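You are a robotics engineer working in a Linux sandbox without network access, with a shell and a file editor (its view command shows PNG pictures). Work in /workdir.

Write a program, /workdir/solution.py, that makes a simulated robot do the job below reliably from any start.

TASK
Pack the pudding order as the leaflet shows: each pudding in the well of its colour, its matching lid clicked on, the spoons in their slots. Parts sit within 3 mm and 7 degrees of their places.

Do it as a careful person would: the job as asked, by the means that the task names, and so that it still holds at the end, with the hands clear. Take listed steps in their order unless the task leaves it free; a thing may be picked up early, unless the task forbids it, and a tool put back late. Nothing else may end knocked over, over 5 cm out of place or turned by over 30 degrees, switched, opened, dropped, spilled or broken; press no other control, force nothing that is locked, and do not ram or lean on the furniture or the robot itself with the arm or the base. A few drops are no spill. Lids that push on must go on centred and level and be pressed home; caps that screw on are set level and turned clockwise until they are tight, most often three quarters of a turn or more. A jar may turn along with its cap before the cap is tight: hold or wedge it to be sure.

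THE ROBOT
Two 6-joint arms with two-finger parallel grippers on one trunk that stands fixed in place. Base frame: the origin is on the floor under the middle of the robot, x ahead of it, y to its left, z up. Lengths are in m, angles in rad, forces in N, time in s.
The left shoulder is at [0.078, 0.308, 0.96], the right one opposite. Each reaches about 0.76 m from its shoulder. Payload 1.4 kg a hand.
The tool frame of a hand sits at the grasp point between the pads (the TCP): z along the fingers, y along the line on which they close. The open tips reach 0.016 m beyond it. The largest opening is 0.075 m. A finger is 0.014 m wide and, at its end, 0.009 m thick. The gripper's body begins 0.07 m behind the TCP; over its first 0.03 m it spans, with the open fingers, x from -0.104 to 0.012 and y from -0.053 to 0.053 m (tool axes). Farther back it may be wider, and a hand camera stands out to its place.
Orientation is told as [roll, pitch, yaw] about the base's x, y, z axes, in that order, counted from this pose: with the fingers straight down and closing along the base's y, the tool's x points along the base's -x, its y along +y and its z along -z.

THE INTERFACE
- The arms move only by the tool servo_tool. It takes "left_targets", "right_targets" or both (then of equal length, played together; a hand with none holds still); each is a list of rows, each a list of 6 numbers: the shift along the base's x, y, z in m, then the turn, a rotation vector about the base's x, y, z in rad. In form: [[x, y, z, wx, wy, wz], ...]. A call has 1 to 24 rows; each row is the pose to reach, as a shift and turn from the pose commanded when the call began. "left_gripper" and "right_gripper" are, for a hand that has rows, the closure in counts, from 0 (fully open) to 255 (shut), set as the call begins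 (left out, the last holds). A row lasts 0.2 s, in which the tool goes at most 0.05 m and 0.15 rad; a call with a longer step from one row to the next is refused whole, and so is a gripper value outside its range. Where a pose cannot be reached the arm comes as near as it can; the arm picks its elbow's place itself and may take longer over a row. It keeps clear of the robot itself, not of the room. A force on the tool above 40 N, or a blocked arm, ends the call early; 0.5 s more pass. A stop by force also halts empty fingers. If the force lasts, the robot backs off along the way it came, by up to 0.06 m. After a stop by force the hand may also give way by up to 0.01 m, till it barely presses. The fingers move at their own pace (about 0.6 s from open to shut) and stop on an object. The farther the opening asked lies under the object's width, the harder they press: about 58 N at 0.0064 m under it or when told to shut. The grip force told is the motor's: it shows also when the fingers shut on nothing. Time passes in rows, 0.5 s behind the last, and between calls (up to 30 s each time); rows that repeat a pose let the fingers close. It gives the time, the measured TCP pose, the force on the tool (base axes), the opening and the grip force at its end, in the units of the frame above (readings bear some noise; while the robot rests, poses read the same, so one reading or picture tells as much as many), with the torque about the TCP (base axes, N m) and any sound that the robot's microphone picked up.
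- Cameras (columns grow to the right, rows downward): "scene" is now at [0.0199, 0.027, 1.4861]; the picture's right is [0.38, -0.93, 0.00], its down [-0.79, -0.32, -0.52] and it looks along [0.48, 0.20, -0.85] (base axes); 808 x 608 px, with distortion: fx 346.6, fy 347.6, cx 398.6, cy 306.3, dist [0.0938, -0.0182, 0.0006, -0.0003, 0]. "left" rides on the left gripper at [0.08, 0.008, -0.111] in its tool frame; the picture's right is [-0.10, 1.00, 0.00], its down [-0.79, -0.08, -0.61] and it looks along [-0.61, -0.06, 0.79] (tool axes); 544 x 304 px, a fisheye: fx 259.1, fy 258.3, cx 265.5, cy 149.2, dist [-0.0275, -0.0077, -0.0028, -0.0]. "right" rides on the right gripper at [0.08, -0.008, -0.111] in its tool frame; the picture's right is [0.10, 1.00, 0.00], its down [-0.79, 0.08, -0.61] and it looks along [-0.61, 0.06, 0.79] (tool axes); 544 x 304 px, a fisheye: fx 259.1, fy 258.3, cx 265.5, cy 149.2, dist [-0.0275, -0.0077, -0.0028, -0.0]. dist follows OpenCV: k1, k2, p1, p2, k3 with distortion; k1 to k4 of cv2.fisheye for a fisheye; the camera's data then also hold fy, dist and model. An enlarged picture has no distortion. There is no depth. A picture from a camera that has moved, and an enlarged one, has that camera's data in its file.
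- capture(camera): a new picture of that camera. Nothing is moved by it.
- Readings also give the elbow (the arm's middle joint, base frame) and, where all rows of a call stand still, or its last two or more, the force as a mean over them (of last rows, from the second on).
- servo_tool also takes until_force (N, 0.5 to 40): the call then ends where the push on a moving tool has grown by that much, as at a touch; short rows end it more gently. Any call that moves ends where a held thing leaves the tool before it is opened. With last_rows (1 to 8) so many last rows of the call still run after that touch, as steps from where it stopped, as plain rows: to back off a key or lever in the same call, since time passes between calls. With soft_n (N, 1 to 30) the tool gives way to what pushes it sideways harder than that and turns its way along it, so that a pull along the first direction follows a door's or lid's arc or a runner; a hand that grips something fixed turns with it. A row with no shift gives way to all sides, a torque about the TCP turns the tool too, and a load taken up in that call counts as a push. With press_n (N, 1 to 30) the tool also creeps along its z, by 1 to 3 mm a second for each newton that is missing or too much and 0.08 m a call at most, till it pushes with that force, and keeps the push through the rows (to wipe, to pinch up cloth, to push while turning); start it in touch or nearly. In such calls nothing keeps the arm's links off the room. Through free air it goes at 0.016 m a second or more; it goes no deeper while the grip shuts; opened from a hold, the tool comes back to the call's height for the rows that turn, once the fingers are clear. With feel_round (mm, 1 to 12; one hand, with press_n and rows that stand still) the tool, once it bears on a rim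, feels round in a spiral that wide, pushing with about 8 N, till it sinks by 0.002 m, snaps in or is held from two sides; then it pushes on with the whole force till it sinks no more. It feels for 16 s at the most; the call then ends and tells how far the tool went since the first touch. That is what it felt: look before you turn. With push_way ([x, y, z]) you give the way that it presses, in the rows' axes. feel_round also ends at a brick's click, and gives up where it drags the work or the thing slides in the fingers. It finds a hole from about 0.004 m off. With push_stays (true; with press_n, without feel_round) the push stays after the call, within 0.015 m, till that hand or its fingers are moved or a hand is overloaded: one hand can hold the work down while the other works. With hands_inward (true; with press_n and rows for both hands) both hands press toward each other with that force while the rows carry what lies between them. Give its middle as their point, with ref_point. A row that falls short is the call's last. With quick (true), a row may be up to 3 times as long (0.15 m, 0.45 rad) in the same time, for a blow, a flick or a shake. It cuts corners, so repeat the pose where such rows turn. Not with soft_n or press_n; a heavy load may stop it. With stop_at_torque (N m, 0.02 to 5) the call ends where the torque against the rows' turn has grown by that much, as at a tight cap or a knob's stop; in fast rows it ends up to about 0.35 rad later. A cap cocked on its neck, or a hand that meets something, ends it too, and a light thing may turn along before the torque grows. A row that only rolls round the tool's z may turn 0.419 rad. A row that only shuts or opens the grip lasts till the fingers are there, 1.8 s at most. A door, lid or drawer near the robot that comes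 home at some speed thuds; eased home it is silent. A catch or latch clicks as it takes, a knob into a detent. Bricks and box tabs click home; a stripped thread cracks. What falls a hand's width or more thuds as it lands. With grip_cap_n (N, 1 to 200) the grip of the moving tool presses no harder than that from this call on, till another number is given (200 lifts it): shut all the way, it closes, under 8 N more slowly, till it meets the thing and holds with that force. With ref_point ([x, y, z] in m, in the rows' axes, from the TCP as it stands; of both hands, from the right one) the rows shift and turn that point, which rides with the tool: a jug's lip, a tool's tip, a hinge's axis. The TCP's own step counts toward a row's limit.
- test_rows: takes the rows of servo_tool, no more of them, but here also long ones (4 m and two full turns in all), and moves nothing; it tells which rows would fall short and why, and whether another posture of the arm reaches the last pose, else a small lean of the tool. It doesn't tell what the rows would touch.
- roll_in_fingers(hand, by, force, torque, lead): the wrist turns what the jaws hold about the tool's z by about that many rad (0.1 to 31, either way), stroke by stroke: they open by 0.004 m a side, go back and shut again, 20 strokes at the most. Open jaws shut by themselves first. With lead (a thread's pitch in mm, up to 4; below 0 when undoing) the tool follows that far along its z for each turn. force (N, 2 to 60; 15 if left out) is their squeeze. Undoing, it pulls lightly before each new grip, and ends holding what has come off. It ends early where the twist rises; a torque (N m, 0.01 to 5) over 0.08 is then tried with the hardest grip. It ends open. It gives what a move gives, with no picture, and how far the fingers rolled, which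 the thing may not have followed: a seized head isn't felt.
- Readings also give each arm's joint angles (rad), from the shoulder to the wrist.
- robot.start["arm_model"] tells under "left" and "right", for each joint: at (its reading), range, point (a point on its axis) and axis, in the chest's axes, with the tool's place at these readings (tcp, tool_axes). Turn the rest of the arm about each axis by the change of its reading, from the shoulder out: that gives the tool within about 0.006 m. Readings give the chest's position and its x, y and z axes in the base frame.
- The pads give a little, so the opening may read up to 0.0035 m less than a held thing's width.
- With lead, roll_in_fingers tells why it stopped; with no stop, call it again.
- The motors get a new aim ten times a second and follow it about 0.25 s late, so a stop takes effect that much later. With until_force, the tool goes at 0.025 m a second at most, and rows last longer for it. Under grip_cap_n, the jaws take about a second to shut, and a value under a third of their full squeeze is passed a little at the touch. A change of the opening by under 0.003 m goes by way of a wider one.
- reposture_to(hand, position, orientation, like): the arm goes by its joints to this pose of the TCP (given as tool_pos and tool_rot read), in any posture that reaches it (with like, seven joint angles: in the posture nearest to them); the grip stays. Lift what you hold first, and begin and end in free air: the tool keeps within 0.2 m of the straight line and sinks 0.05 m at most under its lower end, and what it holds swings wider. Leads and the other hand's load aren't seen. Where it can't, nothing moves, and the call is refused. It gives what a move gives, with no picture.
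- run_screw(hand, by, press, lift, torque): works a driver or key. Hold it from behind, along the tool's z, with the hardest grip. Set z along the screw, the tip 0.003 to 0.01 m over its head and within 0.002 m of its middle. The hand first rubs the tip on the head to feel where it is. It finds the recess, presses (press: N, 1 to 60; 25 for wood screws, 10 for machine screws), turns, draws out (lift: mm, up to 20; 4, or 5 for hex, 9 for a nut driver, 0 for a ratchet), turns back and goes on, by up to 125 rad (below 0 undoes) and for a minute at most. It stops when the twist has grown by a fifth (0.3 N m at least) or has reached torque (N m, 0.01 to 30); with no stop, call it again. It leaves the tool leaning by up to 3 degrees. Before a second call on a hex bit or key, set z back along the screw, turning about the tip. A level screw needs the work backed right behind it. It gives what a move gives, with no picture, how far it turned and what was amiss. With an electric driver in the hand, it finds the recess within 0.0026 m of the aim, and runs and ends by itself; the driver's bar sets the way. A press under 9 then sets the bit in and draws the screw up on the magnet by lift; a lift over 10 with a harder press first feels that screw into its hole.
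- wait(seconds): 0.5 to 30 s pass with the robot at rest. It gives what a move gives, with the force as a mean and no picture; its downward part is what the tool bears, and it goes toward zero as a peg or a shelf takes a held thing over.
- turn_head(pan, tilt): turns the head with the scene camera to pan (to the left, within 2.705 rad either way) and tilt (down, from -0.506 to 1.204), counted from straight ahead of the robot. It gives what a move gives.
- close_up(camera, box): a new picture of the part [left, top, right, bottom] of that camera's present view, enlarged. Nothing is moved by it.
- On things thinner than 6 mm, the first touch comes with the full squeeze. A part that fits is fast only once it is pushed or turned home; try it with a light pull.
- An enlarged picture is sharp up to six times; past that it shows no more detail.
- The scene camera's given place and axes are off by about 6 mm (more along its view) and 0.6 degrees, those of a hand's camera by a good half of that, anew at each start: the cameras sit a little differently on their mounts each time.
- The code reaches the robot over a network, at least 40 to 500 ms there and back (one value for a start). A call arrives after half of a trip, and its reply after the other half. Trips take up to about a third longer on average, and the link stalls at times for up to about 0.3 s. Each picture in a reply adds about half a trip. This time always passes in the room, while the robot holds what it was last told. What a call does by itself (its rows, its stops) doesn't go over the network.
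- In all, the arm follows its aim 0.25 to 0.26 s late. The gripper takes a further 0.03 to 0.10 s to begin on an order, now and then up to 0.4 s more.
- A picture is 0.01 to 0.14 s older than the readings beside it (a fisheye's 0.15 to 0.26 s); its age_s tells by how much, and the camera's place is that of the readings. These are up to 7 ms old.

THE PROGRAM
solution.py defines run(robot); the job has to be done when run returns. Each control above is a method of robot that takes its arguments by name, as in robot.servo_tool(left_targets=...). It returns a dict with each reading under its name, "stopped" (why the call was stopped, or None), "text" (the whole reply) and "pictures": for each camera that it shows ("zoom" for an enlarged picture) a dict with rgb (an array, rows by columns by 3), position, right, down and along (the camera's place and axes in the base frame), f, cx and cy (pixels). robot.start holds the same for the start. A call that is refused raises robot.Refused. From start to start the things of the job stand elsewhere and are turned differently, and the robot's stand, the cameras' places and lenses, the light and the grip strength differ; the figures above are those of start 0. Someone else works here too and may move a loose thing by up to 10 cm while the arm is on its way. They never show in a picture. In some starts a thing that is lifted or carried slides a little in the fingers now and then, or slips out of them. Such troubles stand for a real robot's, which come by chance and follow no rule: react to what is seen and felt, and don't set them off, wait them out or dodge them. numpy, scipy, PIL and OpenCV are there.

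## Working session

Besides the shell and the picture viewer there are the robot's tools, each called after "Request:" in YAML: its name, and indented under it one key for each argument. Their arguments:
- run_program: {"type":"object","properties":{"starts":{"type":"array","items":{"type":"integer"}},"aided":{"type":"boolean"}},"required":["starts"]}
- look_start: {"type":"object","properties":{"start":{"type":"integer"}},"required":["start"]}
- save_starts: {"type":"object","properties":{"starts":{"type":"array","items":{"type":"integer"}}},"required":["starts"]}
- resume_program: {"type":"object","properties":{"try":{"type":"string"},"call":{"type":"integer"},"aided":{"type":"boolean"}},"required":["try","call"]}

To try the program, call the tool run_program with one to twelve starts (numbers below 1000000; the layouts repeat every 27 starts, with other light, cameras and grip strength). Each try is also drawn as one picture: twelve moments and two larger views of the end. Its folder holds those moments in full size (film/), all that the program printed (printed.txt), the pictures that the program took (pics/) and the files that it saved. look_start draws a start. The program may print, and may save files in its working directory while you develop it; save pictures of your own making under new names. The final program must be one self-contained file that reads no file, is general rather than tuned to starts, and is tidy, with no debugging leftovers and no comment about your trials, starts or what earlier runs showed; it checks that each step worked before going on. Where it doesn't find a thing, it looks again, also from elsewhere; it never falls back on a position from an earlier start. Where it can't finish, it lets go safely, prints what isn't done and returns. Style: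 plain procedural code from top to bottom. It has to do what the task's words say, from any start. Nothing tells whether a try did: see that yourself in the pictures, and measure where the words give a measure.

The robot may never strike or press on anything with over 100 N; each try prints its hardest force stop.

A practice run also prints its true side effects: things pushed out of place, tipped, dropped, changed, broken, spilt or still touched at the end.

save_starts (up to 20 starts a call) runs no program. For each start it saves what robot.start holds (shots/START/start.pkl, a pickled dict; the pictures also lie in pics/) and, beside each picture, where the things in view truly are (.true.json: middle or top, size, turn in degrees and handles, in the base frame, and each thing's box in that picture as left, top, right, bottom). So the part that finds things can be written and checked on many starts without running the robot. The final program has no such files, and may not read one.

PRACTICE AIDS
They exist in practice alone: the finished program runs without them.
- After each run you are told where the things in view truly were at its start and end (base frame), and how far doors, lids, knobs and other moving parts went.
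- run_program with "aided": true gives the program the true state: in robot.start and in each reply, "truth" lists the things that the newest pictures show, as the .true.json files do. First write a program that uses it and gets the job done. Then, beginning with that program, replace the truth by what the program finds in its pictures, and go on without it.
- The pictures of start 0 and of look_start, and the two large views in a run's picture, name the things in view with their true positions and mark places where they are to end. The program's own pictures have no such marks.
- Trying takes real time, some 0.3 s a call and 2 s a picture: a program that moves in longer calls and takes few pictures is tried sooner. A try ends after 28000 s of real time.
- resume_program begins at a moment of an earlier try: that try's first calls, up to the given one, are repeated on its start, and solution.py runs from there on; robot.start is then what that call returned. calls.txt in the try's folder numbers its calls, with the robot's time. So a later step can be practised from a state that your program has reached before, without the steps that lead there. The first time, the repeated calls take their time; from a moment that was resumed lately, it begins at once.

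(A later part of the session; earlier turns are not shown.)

```bash
cd /workdir && wc -l src/*.py && cat src/10_head.py src/20_shapes.py
```

```text
  161 src/10_head.py
  136 src/20_shapes.py
  259 src/30_see.py
  119 src/35_arm.py
  235 src/40_find.py
  215 src/50_plan.py
  113 src/60_move.py
  264 src/70_job.py
 1502 total
"""Pack the pudding order in the leaflet's order: spoons, back puddings, front puddings, lids.

Every part is located by fitting a model of its edges to close-up pictures. The same fits tell how far
each hand truly is from its readings, so all goals are worked out as true poses (4x4 matrices in the
base frame) and turned into readings only when an arm moves. Things are named by pairs such as
("cup", "mango"), and world["poses"] holds the pose of each thing whose place is known.
"""
import collections
import contextlib
import functools
import itertools

import cv2
import numpy as np
from scipy.spatial.transform import Rotation

# The kit, in metres. A part's frame has its origin in the middle of its foot and z up. The carrier's x points
# from the wells to the spoon slots. The board's frame is that of the carrier as it is first found.
BOARD_Z, DECK_Z = 0.748, 0.895
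BOARD_X, BOARD_Y = (-0.155, 0.265), (-0.38, 0.38)
LEAFLET_X = 0.30
FLOOR = 0.004
WELLS = {"matcha": (0.0255, 0.046), "mango": (0.0255, -0.046), "cocoa": (-0.0625, -0.046), "berry": (-0.0625, 0.046)}
SLOTS = [(0.0873, y) for y in (0.06, 0.02, -0.02, -0.06)]
STANDS = [(0.13, y) for y in (0.24, 0.18, -0.18, -0.24)]
HEIGHT = {"cup": 0.060, "lid": 0.014, "spoon": 0.095, "well": 0.028, "slot": 0.032, "stand": 0.028, "plate": 0.009}
LID_SEAT = 0.053
PARTS = ("spoon", "cup", "lid")
CARRIER = ("plate", "well", "slot")
PLATE, BOARD = ("plate", "carrier"), ("board", "kit")
HOME = {"spoon": "slot", "cup": "well", "lid": "cup"}
ORDER = [("spoon", number) for number in range(4)] + [(kind, flavour) for kind in ("cup", "lid") for flavour in WELLS]

# Solid shapes as stacks of rounded blocks: half length, half width, corner radius, bore, bottom, top.
BLOCKS = {"cup": [(0, 0, 0.023, 0, 0, 0.02), (0, 0, 0.025, 0, 0.02, 0.045), (0, 0, 0.027, 0, 0.045, 0.06)],
          "lid": [(0, 0, 0.03, 0, 0, 0.014)],
          "spoon": [(0, 0.003, 0.0015, 0, 0, 0.066), (0, 0.0095, 0.0015, 0, 0.066, 0.095)],
          "well": [(0, 0, 0.033, 0.0228, 0, 0.015), (0, 0, 0.031, 0.0228, 0.015, 0.028)],
          "slot": [(0.0035, 0.0068, 0.003, 0, 0, 0.032)],
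          "stand": [(0.0045, 0.0078, 0.003, 0, 0, 0.028)],
          "plate": [(0.115, 0.103, 0, 0, 0, 0.009)],
          "deck": [(0.16, 0.43, 0, 0, 0, DECK_Z)]}

# Colours as the logarithm of red, green and blue over those of the board.
COLOURS = {("cup", "matcha"): (-0.52, -0.30, -0.97), ("cup", "mango"): (0.06, -0.16, -1.22),
           ("cup", "berry"): (-0.08, -0.49, -0.33), ("cup", "cocoa"): (-0.55, -0.91, -1.16),
           ("lid", "matcha"): (-0.84, -0.35, -1.01), ("lid", "mango"): (0.09, -0.10, -1.09),
           ("lid", "berry"): (0.10, -0.61, -0.26), ("lid", "cocoa"): (-0.70, -0.98, -1.08),
           ("well", "matcha"): (-1.03, -0.69, -1.15), ("well", "mango"): (-0.22, -0.40, -1.25),
           ("well", "berry"): (-0.37, -1.00, -0.72), ("well", "cocoa"): (-1.01, -1.24, -1.34),
           PLATE: (-0.19, -0.28, -0.44)}

# The arm: link lengths, the wrist's place in the tool frame, and the joints' ranges.
ARMS = ("left", "right")
ARM_BASE = {"left": np.array([0.06, 0.3, 0.96]), "right": np.array([0.06, -0.3, 0.96])}
SHOULDER_OUT, UPPER_ARM, FOREARM, WRIST_LINK = 0.02, 0.264, 0.2522, 0.074
WRIST_IN_TOOL = np.array([-0.044, 0.0, -0.166])
JOINT_LOW = np.array([-2.5, -1.536, 0.035, -1.536, -1.536, -2.059])
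JOINT_HIGH = np.array([2.5, 2.059, 3.054, 1.536, 1.536, 2.059])
FULL_OPENING, EMPTY_OPENING = 0.075, 0.0009
GRIP_FORCE = {"spoon": 18, "cup": 200, "lid": 200}
POINTING_DOWN = np.diag([-1.0, 1.0, -1.0])
UP = np.array([0.0, 0.0, 1.0])


# ---------------------------------------------------------------- poses

def turn(vector):
    return Rotation.from_rotvec(vector).as_matrix()


def turn_vector(matrix):
    return Rotation.from_matrix(matrix).as_rotvec()


def length(vectors):
    return np.linalg.norm(vectors, axis=-1)


def unit(vectors):
    return vectors / (length(vectors)[..., None] + 1e-12)


def wrapped(angle):
    return (angle + np.pi) % (2 * np.pi) - np.pi


def pose_of(position=(0, 0, 0), axes=np.eye(3)):
    pose = np.eye(4)
    pose[:3, :3], pose[:3, 3] = axes, position
    return pose


def squared_up(pose):
    return pose_of(pose[:3, 3], turn(turn_vector(pose[:3, :3])))


def spin(angle):
    return pose_of(axes=turn(UP * angle))


def inverse(pose):
    return pose_of(-pose[:3, 3] @ pose[:3, :3], pose[:3, :3].T)


def placed(pose, points):
    return np.asarray(points) @ pose[:3, :3].T + pose[:3, 3]


def seen_from(pose, points):
    return (points - pose[:3, 3]) @ pose[:3, :3]


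def shifted(poses, shift):
    poses = poses.copy()
    poses[..., :3, 3] += shift
    return poses


def nudged(poses, twists):
    """The poses after a shift and a turn about their own origins, both in base axes."""
    poses = shifted(poses, twists[..., :3])
    poses[..., :3, :3] = turn(twists[..., 3:]) @ poses[..., :3, :3]
    return poses


def twist_between(start, end):
    return np.r_[end[:3, 3] - start[:3, 3], turn_vector(end[:3, :3] @ start[:3, :3].T)]


def heading(pose):
    return np.arctan2(-pose[0, 1], pose[1, 1])


def lean(pose):
    return np.arccos(np.clip(pose[2, 2], -1, 1))


def tool_axes(yaw, tilt):
    """Fingers down, then tilted forward about the line on which they close, then turned about the vertical."""
    return turn(UP * yaw) @ turn([0, -tilt, 0]) @ POINTING_DOWN


def named(poses, *kinds):
    return [name for name in poses if name[0] in kinds]


def middle(poses, name):
    return placed(poses[name], UP * HEIGHT.get(name[0], 0) / 2)


def site_in(poses, holder):
    """A site is a pose for a part and what holds it there; None stands for the board."""
    height = {"stand": 0.0, "slot": FLOOR, "well": FLOOR, "cup": LID_SEAT}[holder[0]]
    return {"pose": poses[holder] @ pose_of(UP * height), "holder": holder}


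def site_on_board(place):
    return {"pose": pose_of([*place[:2], BOARD_Z]), "holder": None}


# ---------------------------------------------------------------- shapes
# An edge sample is a row of five vectors: its point, its direction, a normal that must face the camera and
# one that must not for it to show, and its cue: how the colour on its left differs from that on its right.

TOP, BOTTOM, OUTSIDE, INSIDE, CHAMFER, ANY = (0, 1), (0, -1), (1, 0), (-1, 0), (0.6, 0.8), (0, 0)
BRIGHTER, UNKNOWN = np.ones(3), np.zeros(3)
BIRCH = np.array([0.7, 0.3, -0.65])


def outline(radius, half_x=0.0, half_y=0.0, count=64):
    angles = (np.arange(count) + 0.5) * 2 * np.pi / count
    circle = np.c_[np.cos(angles), np.sin(angles)]
    return np.sign(circle) * (half_x, half_y) + radius * circle


def line_edges(starts, ends, facing, averted, cue):
    counts = np.maximum(1, np.round(length(ends - starts) / 0.002)).astype(int)
    shares = np.concatenate([(np.arange(count) + 0.5) / count for count in counts])[:, None]
    rows = np.stack(np.broadcast_arrays(starts, ends - starts, facing, averted, unit(cue)), 1).repeat(counts, 0)
    rows[:, 0] += shares * rows[:, 1]
    rows[:, 1] = unit(rows[:, 1])
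    return rows


def rim_edges(points, height, facing, averted, cue):
    """A level, counter-clockwise rim. Its normals are given by their outward and upward parts."""
    starts = np.c_[points, np.full(len(points), height)]
    ends = np.roll(starts, -1, 0)
    out = unit(np.cross(ends - starts, UP))
    return line_edges(starts, ends, facing[0] * out + facing[1] * UP, averted[0] * out + averted[1] * UP, cue)


def side_edges(lower, low, upper, high, cue):
    """The silhouettes of a wall between two rims."""
    starts, ends = np.c_[lower, np.full(len(lower), low)], np.c_[upper, np.full(len(upper), high)]
    after = unit(np.cross(np.roll(starts, -1, 0) - starts, ends - starts))
    before = np.roll(after, 1, 0)
    return np.vstack([line_edges(starts, ends, before, after, cue), line_edges(starts, ends, after, before, -cue)])


def slab_edges(points, low, high, cue):
    return np.vstack([rim_edges(points, high, TOP, OUTSIDE, cue), rim_edges(points, high, OUTSIDE, TOP, -cue),
                      rim_edges(points, low, OUTSIDE, BOTTOM, cue), rim_edges(points, low, BOTTOM, OUTSIDE, -cue),
                      side_edges(points, low, points, high, cue)])


def cup_edges(tint):
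    def wall(height):
        return outline(0.0221 + 0.081 * height)

    return np.vstack([rim_edges(outline(0.0254), 0.0548, INSIDE, ANY, tint),
                      rim_edges(outline(0.0257), 0.06, TOP, INSIDE, tint),
                      rim_edges(outline(0.027), 0.0598, TOP, OUTSIDE, UNKNOWN),
                      rim_edges(outline(0.027), 0.0598, OUTSIDE, TOP, UNKNOWN),
                      rim_edges(wall(0.0547), 0.0547, OUTSIDE, ANY, -tint),
                      rim_edges(wall(0.022), 0.022, OUTSIDE, ANY, tint),
                      rim_edges(wall(0.0116), 0.0116, OUTSIDE, ANY, -tint),
                      rim_edges(wall(0.0), 0.001, OUTSIDE, BOTTOM, tint),
                      side_edges(wall(0.022), 0.022, wall(0.052), 0.052, tint)])


def lid_edges(tint):
    top, skirt = outline(0.0282), outline(0.03)
    return np.vstack([rim_edges(top, 0.014, TOP, CHAMFER, tint), rim_edges(top, 0.014, CHAMFER, ANY, UNKNOWN),
                      rim_edges(skirt, 0.0123, CHAMFER, OUTSIDE, tint), rim_edges(skirt, 0.0123, OUTSIDE, ANY, UNKNOWN),
                      rim_edges(skirt, 0, OUTSIDE, BOTTOM, tint), side_edges(skirt, 0.001, skirt, 0.012, tint)])


def well_edges(tint):
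    return np.vstack([rim_edges(outline(0.034), FLOOR, (1, 0.2), ANY, UNKNOWN),
                      side_edges(outline(0.034), FLOOR, outline(0.03), 0.028, UNKNOWN),
                      rim_edges(outline(0.03), 0.028, TOP, ANY, UNKNOWN),
                      rim_edges(outline(0.0269), 0.028, TOP, ANY, -BRIGHTER),
                      rim_edges(outline(0.0245), 0.025, (-0.65, 0.76), ANY, -BRIGHTER),
                      rim_edges(outline(0.018, count=32), FLOOR, TOP, ANY, tint)])


def spoon_edges():
    bowl = np.linspace(-1.19, np.pi + 1.19, 33)
    shape = np.vstack([np.c_[np.linspace(-0.0048, 0.0048, 9), np.zeros(9)],
                       np.c_[0.011 * np.cos(bowl), 0.0787 + 0.0159 * np.sin(bowl)]])
    edges = slab_edges(shape, -0.00135, 0.00135, BIRCH)
    edges[:, :4] = np.roll(edges[:, :4], 1, 2)
    return edges


def finger_edges(side):
    """The outline of a fingertip as the hand's camera sees it; the origin is on the pad."""
    corners = np.array([(-0.02, 0, -0.0028), (-0.006, 0, 0.015), (0.006, 0, 0.0152), (0.006, 0.0023, 0.0152),
                        (0.006, 0.0069, -0.0098), (0.006, 0.012, -0.0225)]) * (1, side, 1)
    return line_edges(corners[:-1], corners[1:], np.array([1.0, 0, -1]), 0 * UP, side * BRIGHTER)


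@functools.cache
def edges_of(name):
    kind, label = name
    tint = np.array(COLOURS.get(name, (0, 0, 0)), float)
    tint -= 0.8 * tint.mean()
    if kind in ("cup", "lid", "well"):
        return {"cup": cup_edges, "lid": lid_edges, "well": well_edges}[kind](tint)
    if kind == "spoon":
        return spoon_edges()
    if kind == "finger":
        return finger_edges(label[1])
    if kind == "stand":
        return slab_edges(outline(0.003, 0.0044, 0.0073, 16), 0, 0.0282, -BRIGHTER)
    if kind == "slot":
        return np.vstack([rim_edges(outline(0.003, 0.0035, 0.0069, 8), 0.0318, TOP, ANY, BRIGHTER),
                          rim_edges(outline(0.001, 0.0031, 0.0062, 4), 0.032, TOP, ANY, -BRIGHTER)])
    edges = rim_edges(outline(0.0123, 0.0901, 0.0777, 24), FLOOR, TOP, ANY, UNKNOWN)
    return edges[(np.abs(edges[:, 0, :2]) > (0.068, 0.056)).all(1)]


def distance_to(kind, points):
    """The distance of points, given in a thing's own frame, from that thing; negative inside it."""
    x, y, z = np.moveaxis(points, -1, 0)
    nearest = np.inf
    for half_x, half_y, radius, bore, bottom, top in BLOCKS[kind]:
        along, across = np.abs(x) - half_x, np.abs(y) - half_y
        beside = np.hypot(np.maximum(along, 0), np.maximum(across, 0)) + np.minimum(np.maximum(along, across), 0)
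        beside = np.maximum(beside - radius, bore - beside) if bore else beside - radius
        above = np.maximum(z - top, bottom - z)
        gap = np.hypot(np.maximum(beside, 0), np.maximum(above, 0)) + np.minimum(np.maximum(beside, above), 0)
        nearest = np.minimum(nearest, gap)
    return nearest


def blocks_view(name, points):
    """Which of these points, given in a thing's own frame, lie inside it."""
    if name[0] != "finger":
        return distance_to(name[0], points) < 0
    x, y, z = np.moveaxis(points * (1, name[1][1], 1), -1, 0)
    return ((z < 0.019) & (z > -0.07) & (x < 0.008) & (x > np.minimum(z - 0.025, 2 * z))
            & (y > -0.0015) & (y < np.maximum(0.0075 - 0.18 * z, 0.005 - 0.45 * z)))
```

```bash
cd /workdir && cat src/30_see.py src/35_arm.py
```

```text
# ---------------------------------------------------------------- pictures

def camera_pose(picture):
    return squared_up(pose_of(picture["position"], np.array([picture["right"], picture["down"], picture["along"]]).T))


def close_up(robot, world, camera, points):
    """An enlarged picture that takes in these points, as far as the camera can see them."""
    lens, name = robot.start["pictures"][camera], ("camera", camera)
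    size, centre = np.array(lens["rgb"].shape[1::-1]), np.array([lens["cx"], lens["cy"]])
    local = seen_from(world["poses"][name], points)
    flat = np.clip(local[:, :2] / np.maximum(local[:, 2:], 0.01), -1.4, 1.4)

    def raw_pixels(spots):
        radius = length(spots)
        bent = np.arctan(radius) if lens["model"] == "fisheye" else radius
        bent = bent * (1 + lens["dist"][0] * bent ** 2 + lens["dist"][1] * bent ** 4)
        return centre + lens["f"] * unit(spots) * bent[:, None]

    low, high = flat.min(0), flat.max(0)
    aim, half = (low + high) / 2, np.maximum((high - low) / 2, 0.1)
    if camera != "scene":
        # A hand's close-up is a square as wide as its box, so a wider box also sees farther up and down.
        aim[1] = np.clip(aim[1], -0.5, 0.5)
        half = np.array([max(half[0], aim[1] - low[1], high[1] - aim[1]), 0.08])
    corners = raw_pixels(aim + half * np.array([(-1, -1), (1, -1), (1, 1), (-1, 1)]))
    box = np.r_[np.clip(corners.min(0), 0, size - 24), np.clip(corners.max(0), 24, size)]
    picture = robot.close_up(camera=camera, box=box.round().astype(int).tolist())["pictures"]["zoom"]
    return {"camera": name, "given": camera_pose(picture), "f": picture["f"],
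            "centre": np.array([picture["cx"], picture["cy"]]),
            "image": cv2.GaussianBlur(picture["rgb"].astype(np.float32) + 8, (0, 0), 0.8)}


def ball(centre, radius):
    return centre + radius * np.vstack([np.eye(3), -np.eye(3)])


def project(poses, view, points):
    local = seen_from(poses[view["camera"]], points)
    return view["f"] * local[..., :2] / np.maximum(local[..., 2:], 1e-3) + view["centre"]


def in_picture(view, pixels, border=4):
    return ((pixels > border) & (pixels < np.array(view["image"].shape[1::-1]) - 1 - border)).all(-1)


def colours_at(view, pixels):
    pixels = pixels.astype(np.float32)
    return cv2.remap(view["image"], pixels[..., 0], pixels[..., 1], cv2.INTER_LINEAR, borderMode=cv2.BORDER_REPLICATE)


def unobstructed(poses, view, points, owner=None):
    """Which points no known thing hides from the camera."""
    rays = poses[view["camera"]][:3, 3] - points
    at_deck_level = points + rays * np.clip((DECK_Z - 0.002 - points[:, 2:]) / np.maximum(rays[:, 2:], 1e-3), 0, 1)
    far, rays, free = length(rays), unit(rays), distance_to("deck", at_deck_level) > 0
    for name in named(poses, *PARTS, "well", "slot", "stand", "finger"):
        if name == owner and name[0] != "well":
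            continue
        offsets = middle(poses, name) - points
        radius = {"finger": 0.075, "slot": 0.021, "stand": 0.02, "well": 0.036}.get(name[0], 0.048)
        closest = np.clip((offsets * rays).sum(1), 0, far)
        near = free & (length(offsets - rays * closest[:, None]) < radius)
        if near.any():
            steps = closest[near, None] + np.arange(-radius, radius, 0.0025)
            steps = np.clip(steps, 0.005 if name == owner else 0.001, far[near, None])
            passed = points[near, None] + steps[..., None] * rays[near, None]
            free[near] = ~blocks_view(name, seen_from(poses[name], passed)).any(1)
    return free


def visible_edges(poses, view, name):
    edges = edges_of(name)
    to_camera = seen_from(poses[name], poses[view["camera"]][:3, 3]) - edges[:, 0]
    edges = edges[((edges[:, 2] * to_camera).sum(1) > 0) & ((edges[:, 3] * to_camera).sum(1) <= 0)
                  & (np.abs((edges[:, 1] * unit(to_camera)).sum(1)) < 0.97)]
    edges = edges[in_picture(view, project(poses, view, placed(poses[name], edges[:, 0])))]
    return edges[unobstructed(poses, view, placed(poses[name], edges[:, 0]), name)]


def edges_in_picture(poses, view, name, edges):
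    """The pixels of edge samples, and the unit normals that point to their left."""
    pixels = project(poses, view, placed(poses[name], edges[:, 0]))
    along = unit(project(poses, view, placed(poses[name], edges[:, 0] + 1e-4 * edges[:, 1])) - pixels)
    return pixels, along[:, ::-1] * (1, -1)


def contrast(steps, cues):
    """How well colour steps (samples, ..., 3) speak for an edge: best if they follow the samples' cues."""
    anyway = np.where(cues.any(1), 0.35, 0.7).reshape(-1, *[1] * (steps.ndim - 2))
    return np.maximum(np.einsum("n...c,nc->n...", steps, cues), anyway * length(steps))


# ---------------------------------------------------------------- fitting
# A mover is a group of things that may be off together, by about so much along and about a frame's axes.
# A match ties edge samples of one thing to the places where one view may show them: for each sample a
# pixel, a normal, and a few offsets along that normal, each with a merit from 0 to 1.


def mover(names, frame, shift, tilt):
    return {"names": list(names), "frame": squared_up(frame), "moved": np.zeros(6),
            "sigma": np.r_[np.ones(3) * shift, np.ones(3) * tilt]}


def on_board_mover(poses, names, shift, yaw=1e-4):
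    return mover(names, pose_of(middle(poses, names[0])), (shift, shift, 0.0002), (0.002, 0.002, yaw))


def nearby_edges(poses, view, name, reach):
    """Match each visible sample to the best edges that lie within that distance of it."""
    edges = visible_edges(poses, view, name)
    if not len(edges):
        return []
    pixels, normals = edges_in_picture(poses, view, name, edges)
    scale = view["f"] / seen_from(poses[view["camera"]], placed(poses[name], edges[:, 0]))[:, 2].mean()
    grain = max(1.0, 0.0003 * scale)
    count = max(6, int(2 * reach * scale / grain)) + 2
    offsets = np.arange(-count, count + 1) / 2
    line = pixels[:, None] + grain * offsets[:, None] * normals[:, None]
    profile = sum(colours_at(view, line + slide * grain * normals[:, None, ::-1] * (1, -1)) for slide in (-1.5, 0, 1.5))
    strength = contrast(2 * (profile[:, 2:] - profile[:, :-2]) / (profile[:, 2:] + profile[:, :-2] + 60), edges[:, 4])
    before, here, after = strength[:, :-2], strength[:, 1:-1], strength[:, 2:]
    merits = np.where((here >= before) & (here > after), np.tanh(np.maximum(here - 0.012, 0) / 0.06), 0)
    offsets = offsets[2:-2] + (0.25 * (before - after) / np.minimum(before - 2 * here + after, -1e-6)).clip(-0.5, 0.5)
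    best = np.arange(len(edges))[:, None], np.argsort(-merits)[:, :5]
    return [{"view": view, "name": name, "points": edges[:, 0], "pixels": pixels, "normals": normals / grain,
             "offsets": offsets[best], "merits": merits[best]}]


def swept_edges(poses, view, names, span):
    """Match these things' edges as one pattern, which may lie up to span away across the line of sight."""
    shown = {name: visible_edges(poses, view, name) for name in names}
    stride = 1 + sum(map(len, shown.values())) // 220
    shown = {name: edges[::stride] for name, edges in shown.items() if len(edges)}
    if not shown:
        return []
    points = np.vstack([placed(poses[name], edges[:, 0]) for name, edges in shown.items()])
    cues = np.vstack([edges[:, 4] for edges in shown.values()]).astype(np.float32)

    # Look at the pattern square on, at one pixel a millimetre.
    eye = poses[view["camera"]]
    sight = unit(seen_from(eye, points)).mean(0)
    distance = np.median(length(points - eye[:3, 3]))
    aimed = turn(unit(np.cross(UP, sight)) * np.arccos(unit(sight)[2]))
    frontal = {"camera": "frontal", "f": 1000 * distance, "centre": np.zeros(2)}
    posed = {**poses, "frontal": eye @ pose_of(axes=aimed)}
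    spots, normals = map(np.vstack, zip(*(edges_in_picture(posed, frontal, *item) for item in shown.items())))

    def original(pixels):
        rays = np.dstack([pixels, np.full(pixels.shape[:2], frontal["f"])]) @ aimed.T
        return view["f"] * rays[..., :2] / np.maximum(rays[..., 2:], 1) + view["centre"]

    steps = int(1000 * span)
    spots = np.clip(spots, -400, 400)
    corner = np.floor(1.2 * spots.min(0).clip(max=0) - steps - 0.2 * np.abs(spots).max() - 2)
    size = 1.2 * spots.max(0).clip(min=0) + steps + 0.2 * np.abs(spots).max() + 3 - corner
    grid = np.dstack(np.meshgrid(np.arange(size[0]), np.arange(size[1]))) + corner
    smooth = {"image": cv2.GaussianBlur(view["image"], (0, 0), 0.5 * view["f"] / frontal["f"])}
    image = cv2.GaussianBlur(np.log(colours_at(smooth, original(grid))), (0, 0), 0.8)
    slopes = [np.lib.stride_tricks.sliding_window_view(slope, (2 * steps + 1, 2 * steps + 1), (0, 1))
              for slope in np.gradient(image, axis=(1, 0))]
    shifts = np.arange(-steps, steps + 1)
    likely = 1 - 0.2 * (shifts ** 2 + shifts[:, None] ** 2) / steps ** 2

    # A wide pattern is also tried a little turned, nearer and farther.
    extent = np.sqrt((spots ** 2).sum(1).mean())
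    count = min(2, int(extent * span / distance / 3))
    variants = np.arange(-count, count + 1) * 0.2 * span / distance / max(count, 1)
    best = (-np.inf,)
    for roll, scale in itertools.product(2 * variants, 1 + variants):
        tried = scale * spots @ turn(UP * roll)[:2, :2]
        columns, rows = np.clip(np.round(tried - corner - steps).astype(int), 0, np.array(slopes[0].shape[1::-1]) - 1).T
        across = sum(slope[rows, columns] * normal[:, None, None, None]
                     for slope, normal in zip(slopes, normals.T.astype(np.float32)))
        score = np.tanh(contrast(np.moveaxis(across, 1, -1), cues) / 0.04).mean(0) * likely
        row, column = np.unravel_index(score.argmax(), score.shape)
        best = max(best, (score.max(), (tried + (shifts[column], shifts[row])).tolist()))
    targets = np.split(original(np.array([best[1]]))[0], np.cumsum([len(edges) for edges in shown.values()]))
    return [{"view": view, "name": name, "points": edges[:, 0], "pixels": pixels, "normals": np.tile(way, (len(edges), 1)),
             "offsets": np.zeros((len(edges), 1)), "merits": np.full((len(edges), 1), 0.1)}
            for (name, edges), pixels in zip(shown.items(), targets) for way in np.eye(2)]


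def misfits(poses, movers, match):
    """How far a match's samples lie from their edges, and how that changes as each mover goes by one sigma."""
    view, normals = match["view"], match["normals"]
    points = placed(poses[match["name"]], match["points"])
    local = seen_from(poses[view["camera"]], points)
    errors = ((project(poses, view, points) - match["pixels"]) * normals).sum(1)[:, None] - match["offsets"]
    pulls = view["f"] / local[:, 2:] * np.c_[normals, -(normals * local[:, :2]).sum(1) / local[:, 2]]
    pulls = pulls @ poses[view["camera"]][:3, :3].T
    slopes = np.zeros((len(points), len(movers), 6))
    for number, one in enumerate(movers):
        if moves(one, match):
            axes, origin = one["frame"][:3, :3], one["frame"][:3, 3]
            slopes[:, number] = moves(one, match) * np.c_[pulls @ axes, np.cross(points - origin, pulls) @ axes] * one["sigma"]
    return errors, slopes.reshape(len(points), -1), match["merits"]


def moves(one, match):
    return (match["name"] in one["names"]) - (match["view"]["camera"] in one["names"])


def settle(poses, movers, matches, tolerances, tries=1):
    """Move the movers, as little as their sigmas suggest, so that the matches agree. Edges that run close
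    together are easily mistaken for each other, so the best of several tries from scattered guesses counts."""
    rows = [misfits(poses, movers, match) for match in matches if any(moves(one, match) for one in movers)]
    if not rows:
        return
    errors, slopes, merits = map(np.vstack, zip(*rows))
    moved, prior = np.concatenate([one["moved"] for one in movers]), np.eye(slopes.shape[1])
    scatter = np.linalg.cholesky(np.linalg.inv(prior / 2 + slopes.T @ slopes / len(slopes) / 36))
    steps = np.random.default_rng(0).normal(size=(tries, len(moved))) @ scatter.T * (np.arange(tries) > 0)[:, None]
    for tolerance in tolerances:
        off = errors + (steps @ slopes.T)[..., None]
        agreement = merits / (1 + (off / tolerance) ** 2) ** 2
        weights = (agreement * (agreement == agreement.max(2, keepdims=True))) / 4
        normal = prior + (slopes.T * weights.sum(2)[:, None]) @ slopes
        steps -= np.linalg.solve(normal, ((weights * off).sum(2) @ slopes + steps + moved)[..., None])[..., 0]
    best = steps[(agreement.max(2).sum(1) / 4 - ((steps + moved) ** 2).sum(1) / 2).argmax()]
    for one, step in zip(movers, best.reshape(-1, 6)):
        frame = one["frame"] @ pose_of((step * one["sigma"])[:3], turn((step * one["sigma"])[3:]))
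        for name in one["names"]:
            poses[name] = frame @ inverse(one["frame"]) @ poses[name]
        one["frame"], one["moved"] = frame, one["moved"] + step


def fit(poses, views, names, movers, sweeps=()):
    """Fit these things to the views. Each sweep (view, names, span) first finds some of them roughly.
    Gives the new poses and, for each camera and thing, how many edge samples should show and how many do."""
    def matched(reach):
        return [match for view in views for name in names for match in nearby_edges(poses, view, name, reach)]

    poses, rough = dict(poses), []
    for view, group, span in sweeps:
        rough = [match for match in rough if match["view"] is not view or match["name"] not in group]
        rough += swept_edges(poses, view, group, span)
        for _ in range(2):
            settle(poses, movers, rough, [np.inf])
    for reach, tries in ((0.007, 120), (0.0035, 40)):
        matches = matched(reach)
        for one in movers:
            settle(poses, [one], matches, (6, 4, 3, 2, 1.5, 1.5), tries)
    matches = matched(0.0012)
    for _ in range(2):
        settle(poses, movers, matches, (2, 1.5, 1.5))
    support = {(view["camera"][1], name): np.zeros(2) for view in views for name in names}
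    for match in matches:
        errors, _, merits = misfits(poses, movers, match)
        support[match["view"]["camera"][1], match["name"]] += len(merits), ((np.abs(errors) < 1.2) & (merits > 0)).any(1).sum()
    return poses, support


def backing(support, camera, names):
    """The share of these things' edge samples that a camera confirmed; small samples count for less."""
    expected, confirmed = sum((support.get((camera, name), 0) for name in names), np.zeros(2))
    return confirmed / max(expected, 0.5 * expected + 12)


# ---------------------------------------------------------------- the arms and their errors

def arm_posture(arm, tools):
    """For an array of tool poses: the joint angles, the reach that is left over, and each joint's axis and place."""
    tool_x, tool_z = tools[:, :3, 0], tools[:, :3, 2]
    wrist = tools[:, :3, 3] + tools[:, :3, :3] @ WRIST_IN_TOOL
    outward = unit((wrist - ARM_BASE[arm]) * (1, 1, 0))
    sideways = np.cross(UP, outward)

    def raised(angle):
        return np.sin(angle)[:, None] * outward + np.cos(angle)[:, None] * UP

    pitch = np.arctan2((tool_z * outward).sum(1), tool_z[:, 2]) % (2 * np.pi)
    swing = np.arcsin(np.clip((tool_z * sideways).sum(1), -1, 1))
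    unrolled = raised(pitch + np.pi / 2)
    roll = np.arctan2((tool_x * np.cross(tool_z, unrolled)).sum(1), (tool_x * unrolled).sum(1))
    near_end, far_end = ARM_BASE[arm] + SHOULDER_OUT * outward, wrist - WRIST_LINK * raised(pitch)
    span = far_end - near_end
    bend = np.arccos(np.clip((length(span) ** 2 - UPPER_ARM ** 2 - FOREARM ** 2) / (2 * UPPER_ARM * FOREARM), -1, 1))
    shoulder = (np.arctan2((span * outward).sum(1), span[:, 2])
                - np.arctan2(FOREARM * np.sin(bend), UPPER_ARM + FOREARM * np.cos(bend)))
    elbow = bend + 0.24
    return {"joints": np.c_[np.arctan2(outward[:, 1], outward[:, 0]), shoulder, elbow, pitch - shoulder - elbow, swing, roll],
            "spare": UPPER_ARM + FOREARM - length(span),
            "axes": np.stack(np.broadcast_arrays(UP, sideways, sideways, sideways, unrolled, tool_z), 1),
            "places": np.stack(np.broadcast_arrays(ARM_BASE[arm], near_end, near_end + UPPER_ARM * raised(shoulder),
                                                   far_end, wrist, wrist), 1)}


def error_modes(arm, tools):
    """Twists of the tool, each of a likely size, that come from an offset in a joint, the hand or the base."""
    posture = arm_posture(arm, tools)
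    axes = posture["axes"] * np.array([0.008, 0.008, 0.01, 0.015, 0.015, 0.03])[:, None]
    modes = np.zeros((len(tools), 12, 6))
    modes[:, :6] = np.dstack([np.cross(axes, tools[:, None, :3, 3] - posture["places"]), axes])
    modes[:, 6:9, 3:] = 0.035 * tools[:, :3, :3].transpose(0, 2, 1)
    modes[:, 9:, :3] = 0.008 * np.eye(3)
    return modes


def trust_in_last_look(hand, readings):
    apart = (length(readings[:, :3, 3] - hand["seen at"][:3, 3]) / 0.25) ** 2
    return np.exp(-apart - ((readings[:, :3, :3] - hand["seen at"][:3, :3]) ** 2).sum((1, 2)) / 3)


def reading_error(world, arm, readings):
    """The twists that lead from readings to true poses: a model fitted to all looks, plus the last one's rest."""
    hand = world[arm]
    return (np.linalg.solve(hand["normal"], hand["pull"]) @ error_modes(arm, readings)
            + trust_in_last_look(hand, readings)[:, None] * hand["rest"])


def reading_for(world, arm, tools):
    return nudged(tools, -reading_error(world, arm, tools))


def learn_error(world, arm, true_pose):
    hand = world[arm]
    error, modes = twist_between(hand["reading"], true_pose), error_modes(arm, hand["reading"][None])[0]
    weighted = modes / np.repeat([0.003, 0.008], 3) ** 2
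    hand["normal"], hand["pull"] = hand["normal"] + weighted @ modes.T, hand["pull"] + weighted @ error
    hand["rest"], hand["seen at"] = error - np.linalg.solve(hand["normal"], hand["pull"]) @ modes, hand["reading"]


def doubt(world, arm):
    """How far off the hand's estimated pose may be: a shift and a turn."""
    hand = world[arm]
    modes = error_modes(arm, hand["reading"][None])[0]
    spread = np.sqrt(np.diag(modes.T @ np.linalg.solve(hand["normal"], modes))).reshape(2, 3).max(1)
    return np.hypot(spread, np.array([0.005, 0.012]) * (1 - 0.6 * trust_in_last_look(hand, hand["reading"][None])))


def fingers(arm):
    return [("finger", (arm, side)) for side in (1, -1)]


def refresh(world):
    """Put the hands, and all that rides on them, where the readings say they truly are."""
    poses = world["poses"]
    for arm in ARMS:
        hand = world[arm]
        tool = nudged(hand["reading"], reading_error(world, arm, hand["reading"][None])[0])
        poses["hand", arm], poses["camera", arm] = tool, tool @ hand["mount"]
        for name in fingers(arm):
            poses[name] = tool @ pose_of([0, name[1][1] * max(hand["opening"], 0.003) / 2, 0])
        if hand["holds"]:
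            poses[hand["holds"]] = tool @ hand["grip"]


def read_pose(reply, arm):
    axes = Rotation.from_euler("xyz", reply[arm + "_tool_rot"]).as_matrix() @ POINTING_DOWN
    return pose_of(reply[arm + "_tool_pos"], axes)


def take_readings(world, reply):
    for arm in ARMS:
        world[arm].update(reading=read_pose(reply, arm), opening=reply[arm + "_gripper_width"])
    refresh(world)


def forget(world, name):
    """Note that a part is not where it was thought to be."""
    world["poses"].pop(name, None)
    world["holder"].pop(name, None)
    world["done"].discard(name)


def new_world(start):
    """All that is known of the room. "holder" tells what a part sits in or on."""
    world = {"poses": {("deck", "robot"): np.eye(4), ("camera", "scene"): camera_pose(start["pictures"]["scene"])},
             "holder": {}, "done": set(), "snapped": set(), "failed": [], "scene error": np.eye(4)}
    for arm in ARMS:
        mount = inverse(read_pose(start, arm)) @ camera_pose(start["pictures"][arm])
        world[arm] = {"given mount": mount, "mount": mount, "calibrated": False, "normal": np.eye(12),
                      "pull": np.zeros(12), "rest": np.zeros(6), "seen at": np.eye(4), "holds": None, "grip": None}
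    take_readings(world, start)
    return world
```

```bash
cd /workdir && cat src/40_find.py
```

```text
# ---------------------------------------------------------------- finding things

CONFIRMED, CLEAR = 0.6, 0.8


class Setback(Exception):
    """A step did not work out; the job goes on from a fresh look."""


def take_view(robot, world, camera, points):
    view = close_up(robot, world, camera, points)
    if camera == "scene":
        world["poses"]["camera", "scene"] = view["given"] @ world["scene error"]
    else:
        world[camera]["reading"] = view["given"] @ inverse(world[camera]["given mount"])
        refresh(world)
    return view


def plan_view(poses, view, frame, xs, ys):
    """The logarithm of the colours on a frame's level plane, which of them are in view, and their places."""
    points = placed(frame, np.dstack([*np.meshgrid(xs, ys), np.zeros((len(ys), len(xs)))]))
    pixels = project(poses, view, points)
    return np.log(colours_at(view, pixels)), in_picture(view, pixels), points


def carrier_poses(plate):
    return {PLATE: plate, **{("well", flavour): plate @ pose_of([*place, 0]) for flavour, place in WELLS.items()},
            **{("slot", number): plate @ pose_of([*place, 0]) for number, place in enumerate(SLOTS)}}


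def board_poses(board):
    return {BOARD: board, **{("stand", number): board @ pose_of([*place, 0]) for number, place in enumerate(STANDS)}}


def packed(world):
    """The parts that sit in the carrier."""
    return [name for name, holder in world["holder"].items() if holder and holder[0] in HOME.values()]


def carrier_guesses(poses, view):
    """Places where four spots differ from the middle between them as the wells' colours do from the pulp."""
    cell, hub = 0.004, np.mean(list(WELLS.values()), 0)
    colours, seen, points = plan_view(poses, view, pose_of(UP * (BOARD_Z + FLOOR)),
                                      np.arange(0.1, 0.9, cell), np.arange(-0.7, 0.7, cell))
    colours = cv2.GaussianBlur(colours, (0, 0), 1.2)
    guesses = []
    for yaw in np.radians(np.arange(-180, 180, 8)):
        misfit = np.where(seen, 0.0, np.inf)
        for flavour, place in WELLS.items():
            step = np.round(turn(UP * yaw)[:2, :2] @ (place - hub) / cell).astype(int)
            off = np.roll(colours, -step, (1, 0)) - colours - np.subtract(COLOURS["well", flavour], COLOURS[PLATE])
            misfit += ((off - 0.6 * off.mean(2, keepdims=True)) ** 2).sum(2)
        centre = points.reshape(-1, 3)[misfit.argmin()]
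        guesses.append((misfit.min(), pose_of([*centre[:2], BOARD_Z]) @ spin(yaw) @ pose_of([*-hub, 0])))
    return [pose for _, pose in sorted(guesses, key=lambda guess: guess[0])[:4]]


def fit_carrier(world, view, guess, span):
    """Fit the carrier and the scene camera's error to a view; keep them if the picture bears them out."""
    poses = {**carrier_poses(guess), **world["poses"]}
    group = named(poses, *CARRIER) + packed(world)
    poses.update({name: guess @ inverse(poses[PLATE]) @ poses[name] for name in group})
    movers = [on_board_mover(poses, group, 0.03, 0.1), mover([view["camera"]], poses[view["camera"]], 0.007, 0.008)]
    poses, support = fit(poses, [view], group, movers, [(view, group, span)] + [(view, group, 0.015)] * (span > 0.05))
    if backing(support, "scene", group) < 0.7:
        return False
    world["poses"].update(poses)
    world["scene error"] = inverse(view["given"]) @ poses[view["camera"]]
    return True


def find_carrier(robot, world):
    """Find the carrier by its colours or, if it has been moved, around its last place."""
    poses = world["poses"]
    for pan in (None, 0.4, -0.4, 0.0):
        if pan is not None:
            robot.turn_head(pan=pan, tilt=1.0)
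        view = take_view(robot, world, "scene", placed(poses["camera", "scene"], [(-0.7, -0.5, 1), (0.7, 0.5, 1)]))
        guesses = [(guess, 0.025) for guess in carrier_guesses(poses, view)]
        guesses += [(poses[PLATE] @ spin(yaw), 0.11) for yaw in (0, 0.2, -0.2, 0.4, -0.4) if PLATE in poses]
        if any(fit_carrier(world, view, *guess) for guess in guesses):
            view = take_view(robot, world, "scene", ball(middle(poses, PLATE), 0.16))
            if fit_carrier(world, view, poses[PLATE], 0.01):
                return poses.update(board_poses(poses.get(BOARD, poses[PLATE])))
    raise Setback("the carrier is not found")


def hues(colours):
    red, green, blue = np.moveaxis(np.asarray(colours), -1, 0)
    return np.stack([red - green, (red + green) / 2 - blue, 0.13 * (red + green + blue)], -1)


def coloured_spots(poses, view, flavour):
    """The middles of the largest patches of a flavour's colour on the board that no known thing accounts for."""
    cell = 0.002
    colours, seen, points = plan_view(poses, view, poses[BOARD], np.arange(*BOARD_X, cell), np.arange(*BOARD_Y, cell))
    seen &= distance_to("plate", seen_from(poses[PLATE], points) + UP * FLOOR) > 0
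    if seen.sum() < 1000:
        return []
    light = colours[seen].sum(1)
    hue = hues(colours - np.median(colours[seen][light >= np.median(light)], 0))
    samples = named(COLOURS, "cup", "lid")
    likeness = unit(hue) @ unit(hues([COLOURS[name] for name in samples])).T
    mask = seen & (np.array([name[1] for name in samples])[likeness.argmax(2)] == flavour)
    mask &= (likeness.max(2) > 0.85) & (length(hue) > 0.22)
    mask[mask] = unobstructed(poses, view, points[mask])
    mask = cv2.morphologyEx(np.pad(mask, 2).astype(np.uint8), cv2.MORPH_CLOSE, np.ones((3, 3)))
    depth, spots = cv2.distanceTransform(mask, cv2.DIST_L2, 3)[2:-2, 2:-2] * cell, []
    while depth.max() > 0.007 and len(spots) < 8:
        spots.append(points.reshape(-1, 3)[depth.argmax()])
        depth[length(points - spots[-1]) < 0.045] = 0
    return spots


def likely_sites(world, view, name):
    """Where a missing part may be: in a free holder that takes it, or on a spot of its colour."""
    poses, (kind, label) = world["poses"], name
    holders = {"spoon": named(poses, "stand", "slot"), "cup": named(poses, "well"), "lid": {("cup", label)} & world["done"]}
    sites = [site_in(poses, holder) for holder in holders[kind] if holder not in world["holder"].values()]
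    eye = poses[view["camera"]][:3, 3]
    for spot in coloured_spots(poses, view, label) if kind != "spoon" else ():
        sites.append(site_on_board(spot + (eye - spot) * 0.7 * HEIGHT[kind] / (eye[2] - spot[2])))
    return sites


def seek(world, views, name):
    """Try a missing part at each likely site, and note it at the one that the views bear out best."""
    poses, finds = world["poses"], []
    for view in views:
        for site in likely_sites(world, view, name):
            tried, loose = {**poses, name: site["pose"]}, not site["holder"]
            movers = [on_board_mover(tried, [name], 0.03) if loose else part_mover(tried, name, site["holder"], True),
                      mover([view["camera"]], poses[view["camera"]], 0.003 if loose else 0.0005, 1e-4)]
            tried, support = fit(tried, [view], [name], movers, [(view, [name], 0.03)] * loose)
            finds.append((backing(support, view["camera"][1], [name]), tried[name], site["holder"]))
    share, pose, holder = max(finds, key=lambda find: find[0], default=(0, None, None))
    if share > 0.7:
        poses[name], world["holder"][name] = pose, holder


def part_mover(poses, name, holder, may_sit_high=False):
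    """A mover for a part or stand that may be a little off its known pose."""
    if holder is None:
        return on_board_mover(poses, [name], 0.001 if name[0] == "stand" else 0.004)
    if holder[0] == "hand":
        return mover([name], poses[holder], (0.004, 0.002, 0.004), (0.015, 0.06, 0.015))
    return mover([name], poses[name], (0.001, 0.001, 0.003 if may_sit_high else 0.0005), 0.02)


def part_movers(world, names, target=None):
    return [part_mover(world["poses"], name, world["holder"].get(name), name == target) for name in named(names, "stand", *PARTS)]


def adopt(world, poses, support, cameras, names):
    """Keep the fitted poses of the things that a camera confirmed, and tell which these are."""
    confirmed = [name for name in names if max(backing(support, camera, [name]) for camera in cameras) > CONFIRMED]
    world["poses"].update({name: poses[name] for name in confirmed})
    return confirmed


def survey(robot, world):
    """Check the whole board with the scene camera, and seek what is plainly gone. Gives the parts that are seen."""
    poses, camera = world["poses"], ("camera", "scene")
    halves = [[(x, y, z) for x in BOARD_X for y in (end, -0.1 * end) for z in (0, 0.06)] for end in BOARD_Y]
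    for _ in range(3):
        if BOARD in poses:
            views = [take_view(robot, world, "scene", placed(poses[BOARD], half)) for half in halves]
            names, group = named(poses, *CARRIER, "stand", *PARTS), named(poses, *CARRIER) + packed(world)
            movers = [mover([camera], poses[camera], 0.003, 0.004), on_board_mover(poses, group, 0.002, 0.01)]
            fitted, support = fit(poses, views, names, movers + part_movers(world, names))
            if backing(support, "scene", group) > 0.7:
                break
        find_carrier(robot, world)
    else:
        raise Setback("the carrier is not seen clearly")
    poses.update({name: fitted[name] for name in [camera, *group]})
    world["scene error"] = inverse(views[0]["given"]) @ poses[camera]
    seen = adopt(world, fitted, support, ["scene"], named(names, "stand", *PARTS))
    for name in named(names, *PARTS):
        if support["scene", name][0] > 30 and backing(support, "scene", [name]) < (0.35 if name in world["done"] else 0.5):
            forget(world, name)
    missing = [name for name in ORDER if name not in poses]
    for name in sorted(missing, key=lambda part: part[0]) * 2:
        if name not in poses:
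            seek(world, views, name)
    return seen + [name for name in missing if name in poses]


def calibrate_mount(robot, world, arm):
    """Find where the hand's camera truly sits from the outline of the open fingertips."""
    poses, hand, tips = world["poses"], world[arm], fingers(arm)
    view = take_view(robot, world, arm, np.vstack([ball(poses[name][:3, 3], 0.03) for name in tips]))
    near = {name: poses[name] for name in [view["camera"], *tips]}
    near, support = fit(near, [view], tips, [mover([view["camera"]], near[view["camera"]], 0.004, 0.005)], [(view, tips, 0.014)])
    if min(backing(support, arm, [name]) for name in tips) > 0.7:
        hand.update(mount=inverse(poses["hand", arm]) @ near[view["camera"]], calibrated=True)
        refresh(world)


def look(robot, world, arm, points, target=None):
    """Fit the hand, what it holds and the things around these points. Gives the things that were confirmed."""
    hand, held, poses = world[arm], [world[arm]["holds"]] * bool(world[arm]["holds"]), world["poses"]
    around = [name for name in named(poses, *CARRIER, "stand", *PARTS)
              if name not in held and length(middle(poses, name) - np.mean(points, 0)) < 0.25]
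    others = [name for name in around if name != target]
    riding = [("hand", arm), ("camera", arm), *fingers(arm), *held]
    # The hand's camera sees a spoon edge on, and little of the board when the hand is nearly level.
    with_scene = named([target, *held] if target else held, "spoon") or poses["hand", arm][2, 2] > -0.65
    best = (-np.inf,)
    for shift, tilt in np.outer((1, 3), doubt(world, arm)):
        span = min(0.05, 2 * (shift + 0.2 * tilt))
        views = [take_view(robot, world, arm, np.vstack([ball(point, span) for point in points]))]
        if with_scene:
            views.append(take_view(robot, world, "scene", ball(np.mean(points, 0), 0.09)))
        sweeps = [(view, around, reach) for view, reach in zip(views, (span, 0.005))] + [(view, held, 0.012) for view in views]
        if target in named(around, *PARTS) and world["holder"][target] is None:
            sweeps.append((views[0], [target], 0.012))
        for count in sorted({0, len(views), len(sweeps)}, reverse=True):
            movers = [mover(riding, poses["hand", arm], shift, tilt), mover([("camera", "scene")], poses["camera", "scene"], 0.002, 0.003)]
            fitted, support = fit(poses, views, around + held, movers + part_movers(world, around + held, target), sweeps[:count])
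            best = max(best, (sum(found - 0.5 * sought for sought, found in support.values()), fitted, support), key=lambda one: one[0])
            if min(backing(support, arm, group) for group in (around, held or around, [target] if target else around)) > CLEAR:
                break
        _, fitted, support = best
        if max(backing(support, arm, others), backing(support, arm, around)) > CONFIRMED:
            learn_error(world, arm, fitted["hand", arm])
            confirmed = adopt(world, fitted, support, [arm, "scene"], around + held)
            if hand["holds"] in confirmed:
                hand["grip"] = inverse(fitted["hand", arm]) @ fitted[hand["holds"]]
            refresh(world)
            return confirmed
    return []
```

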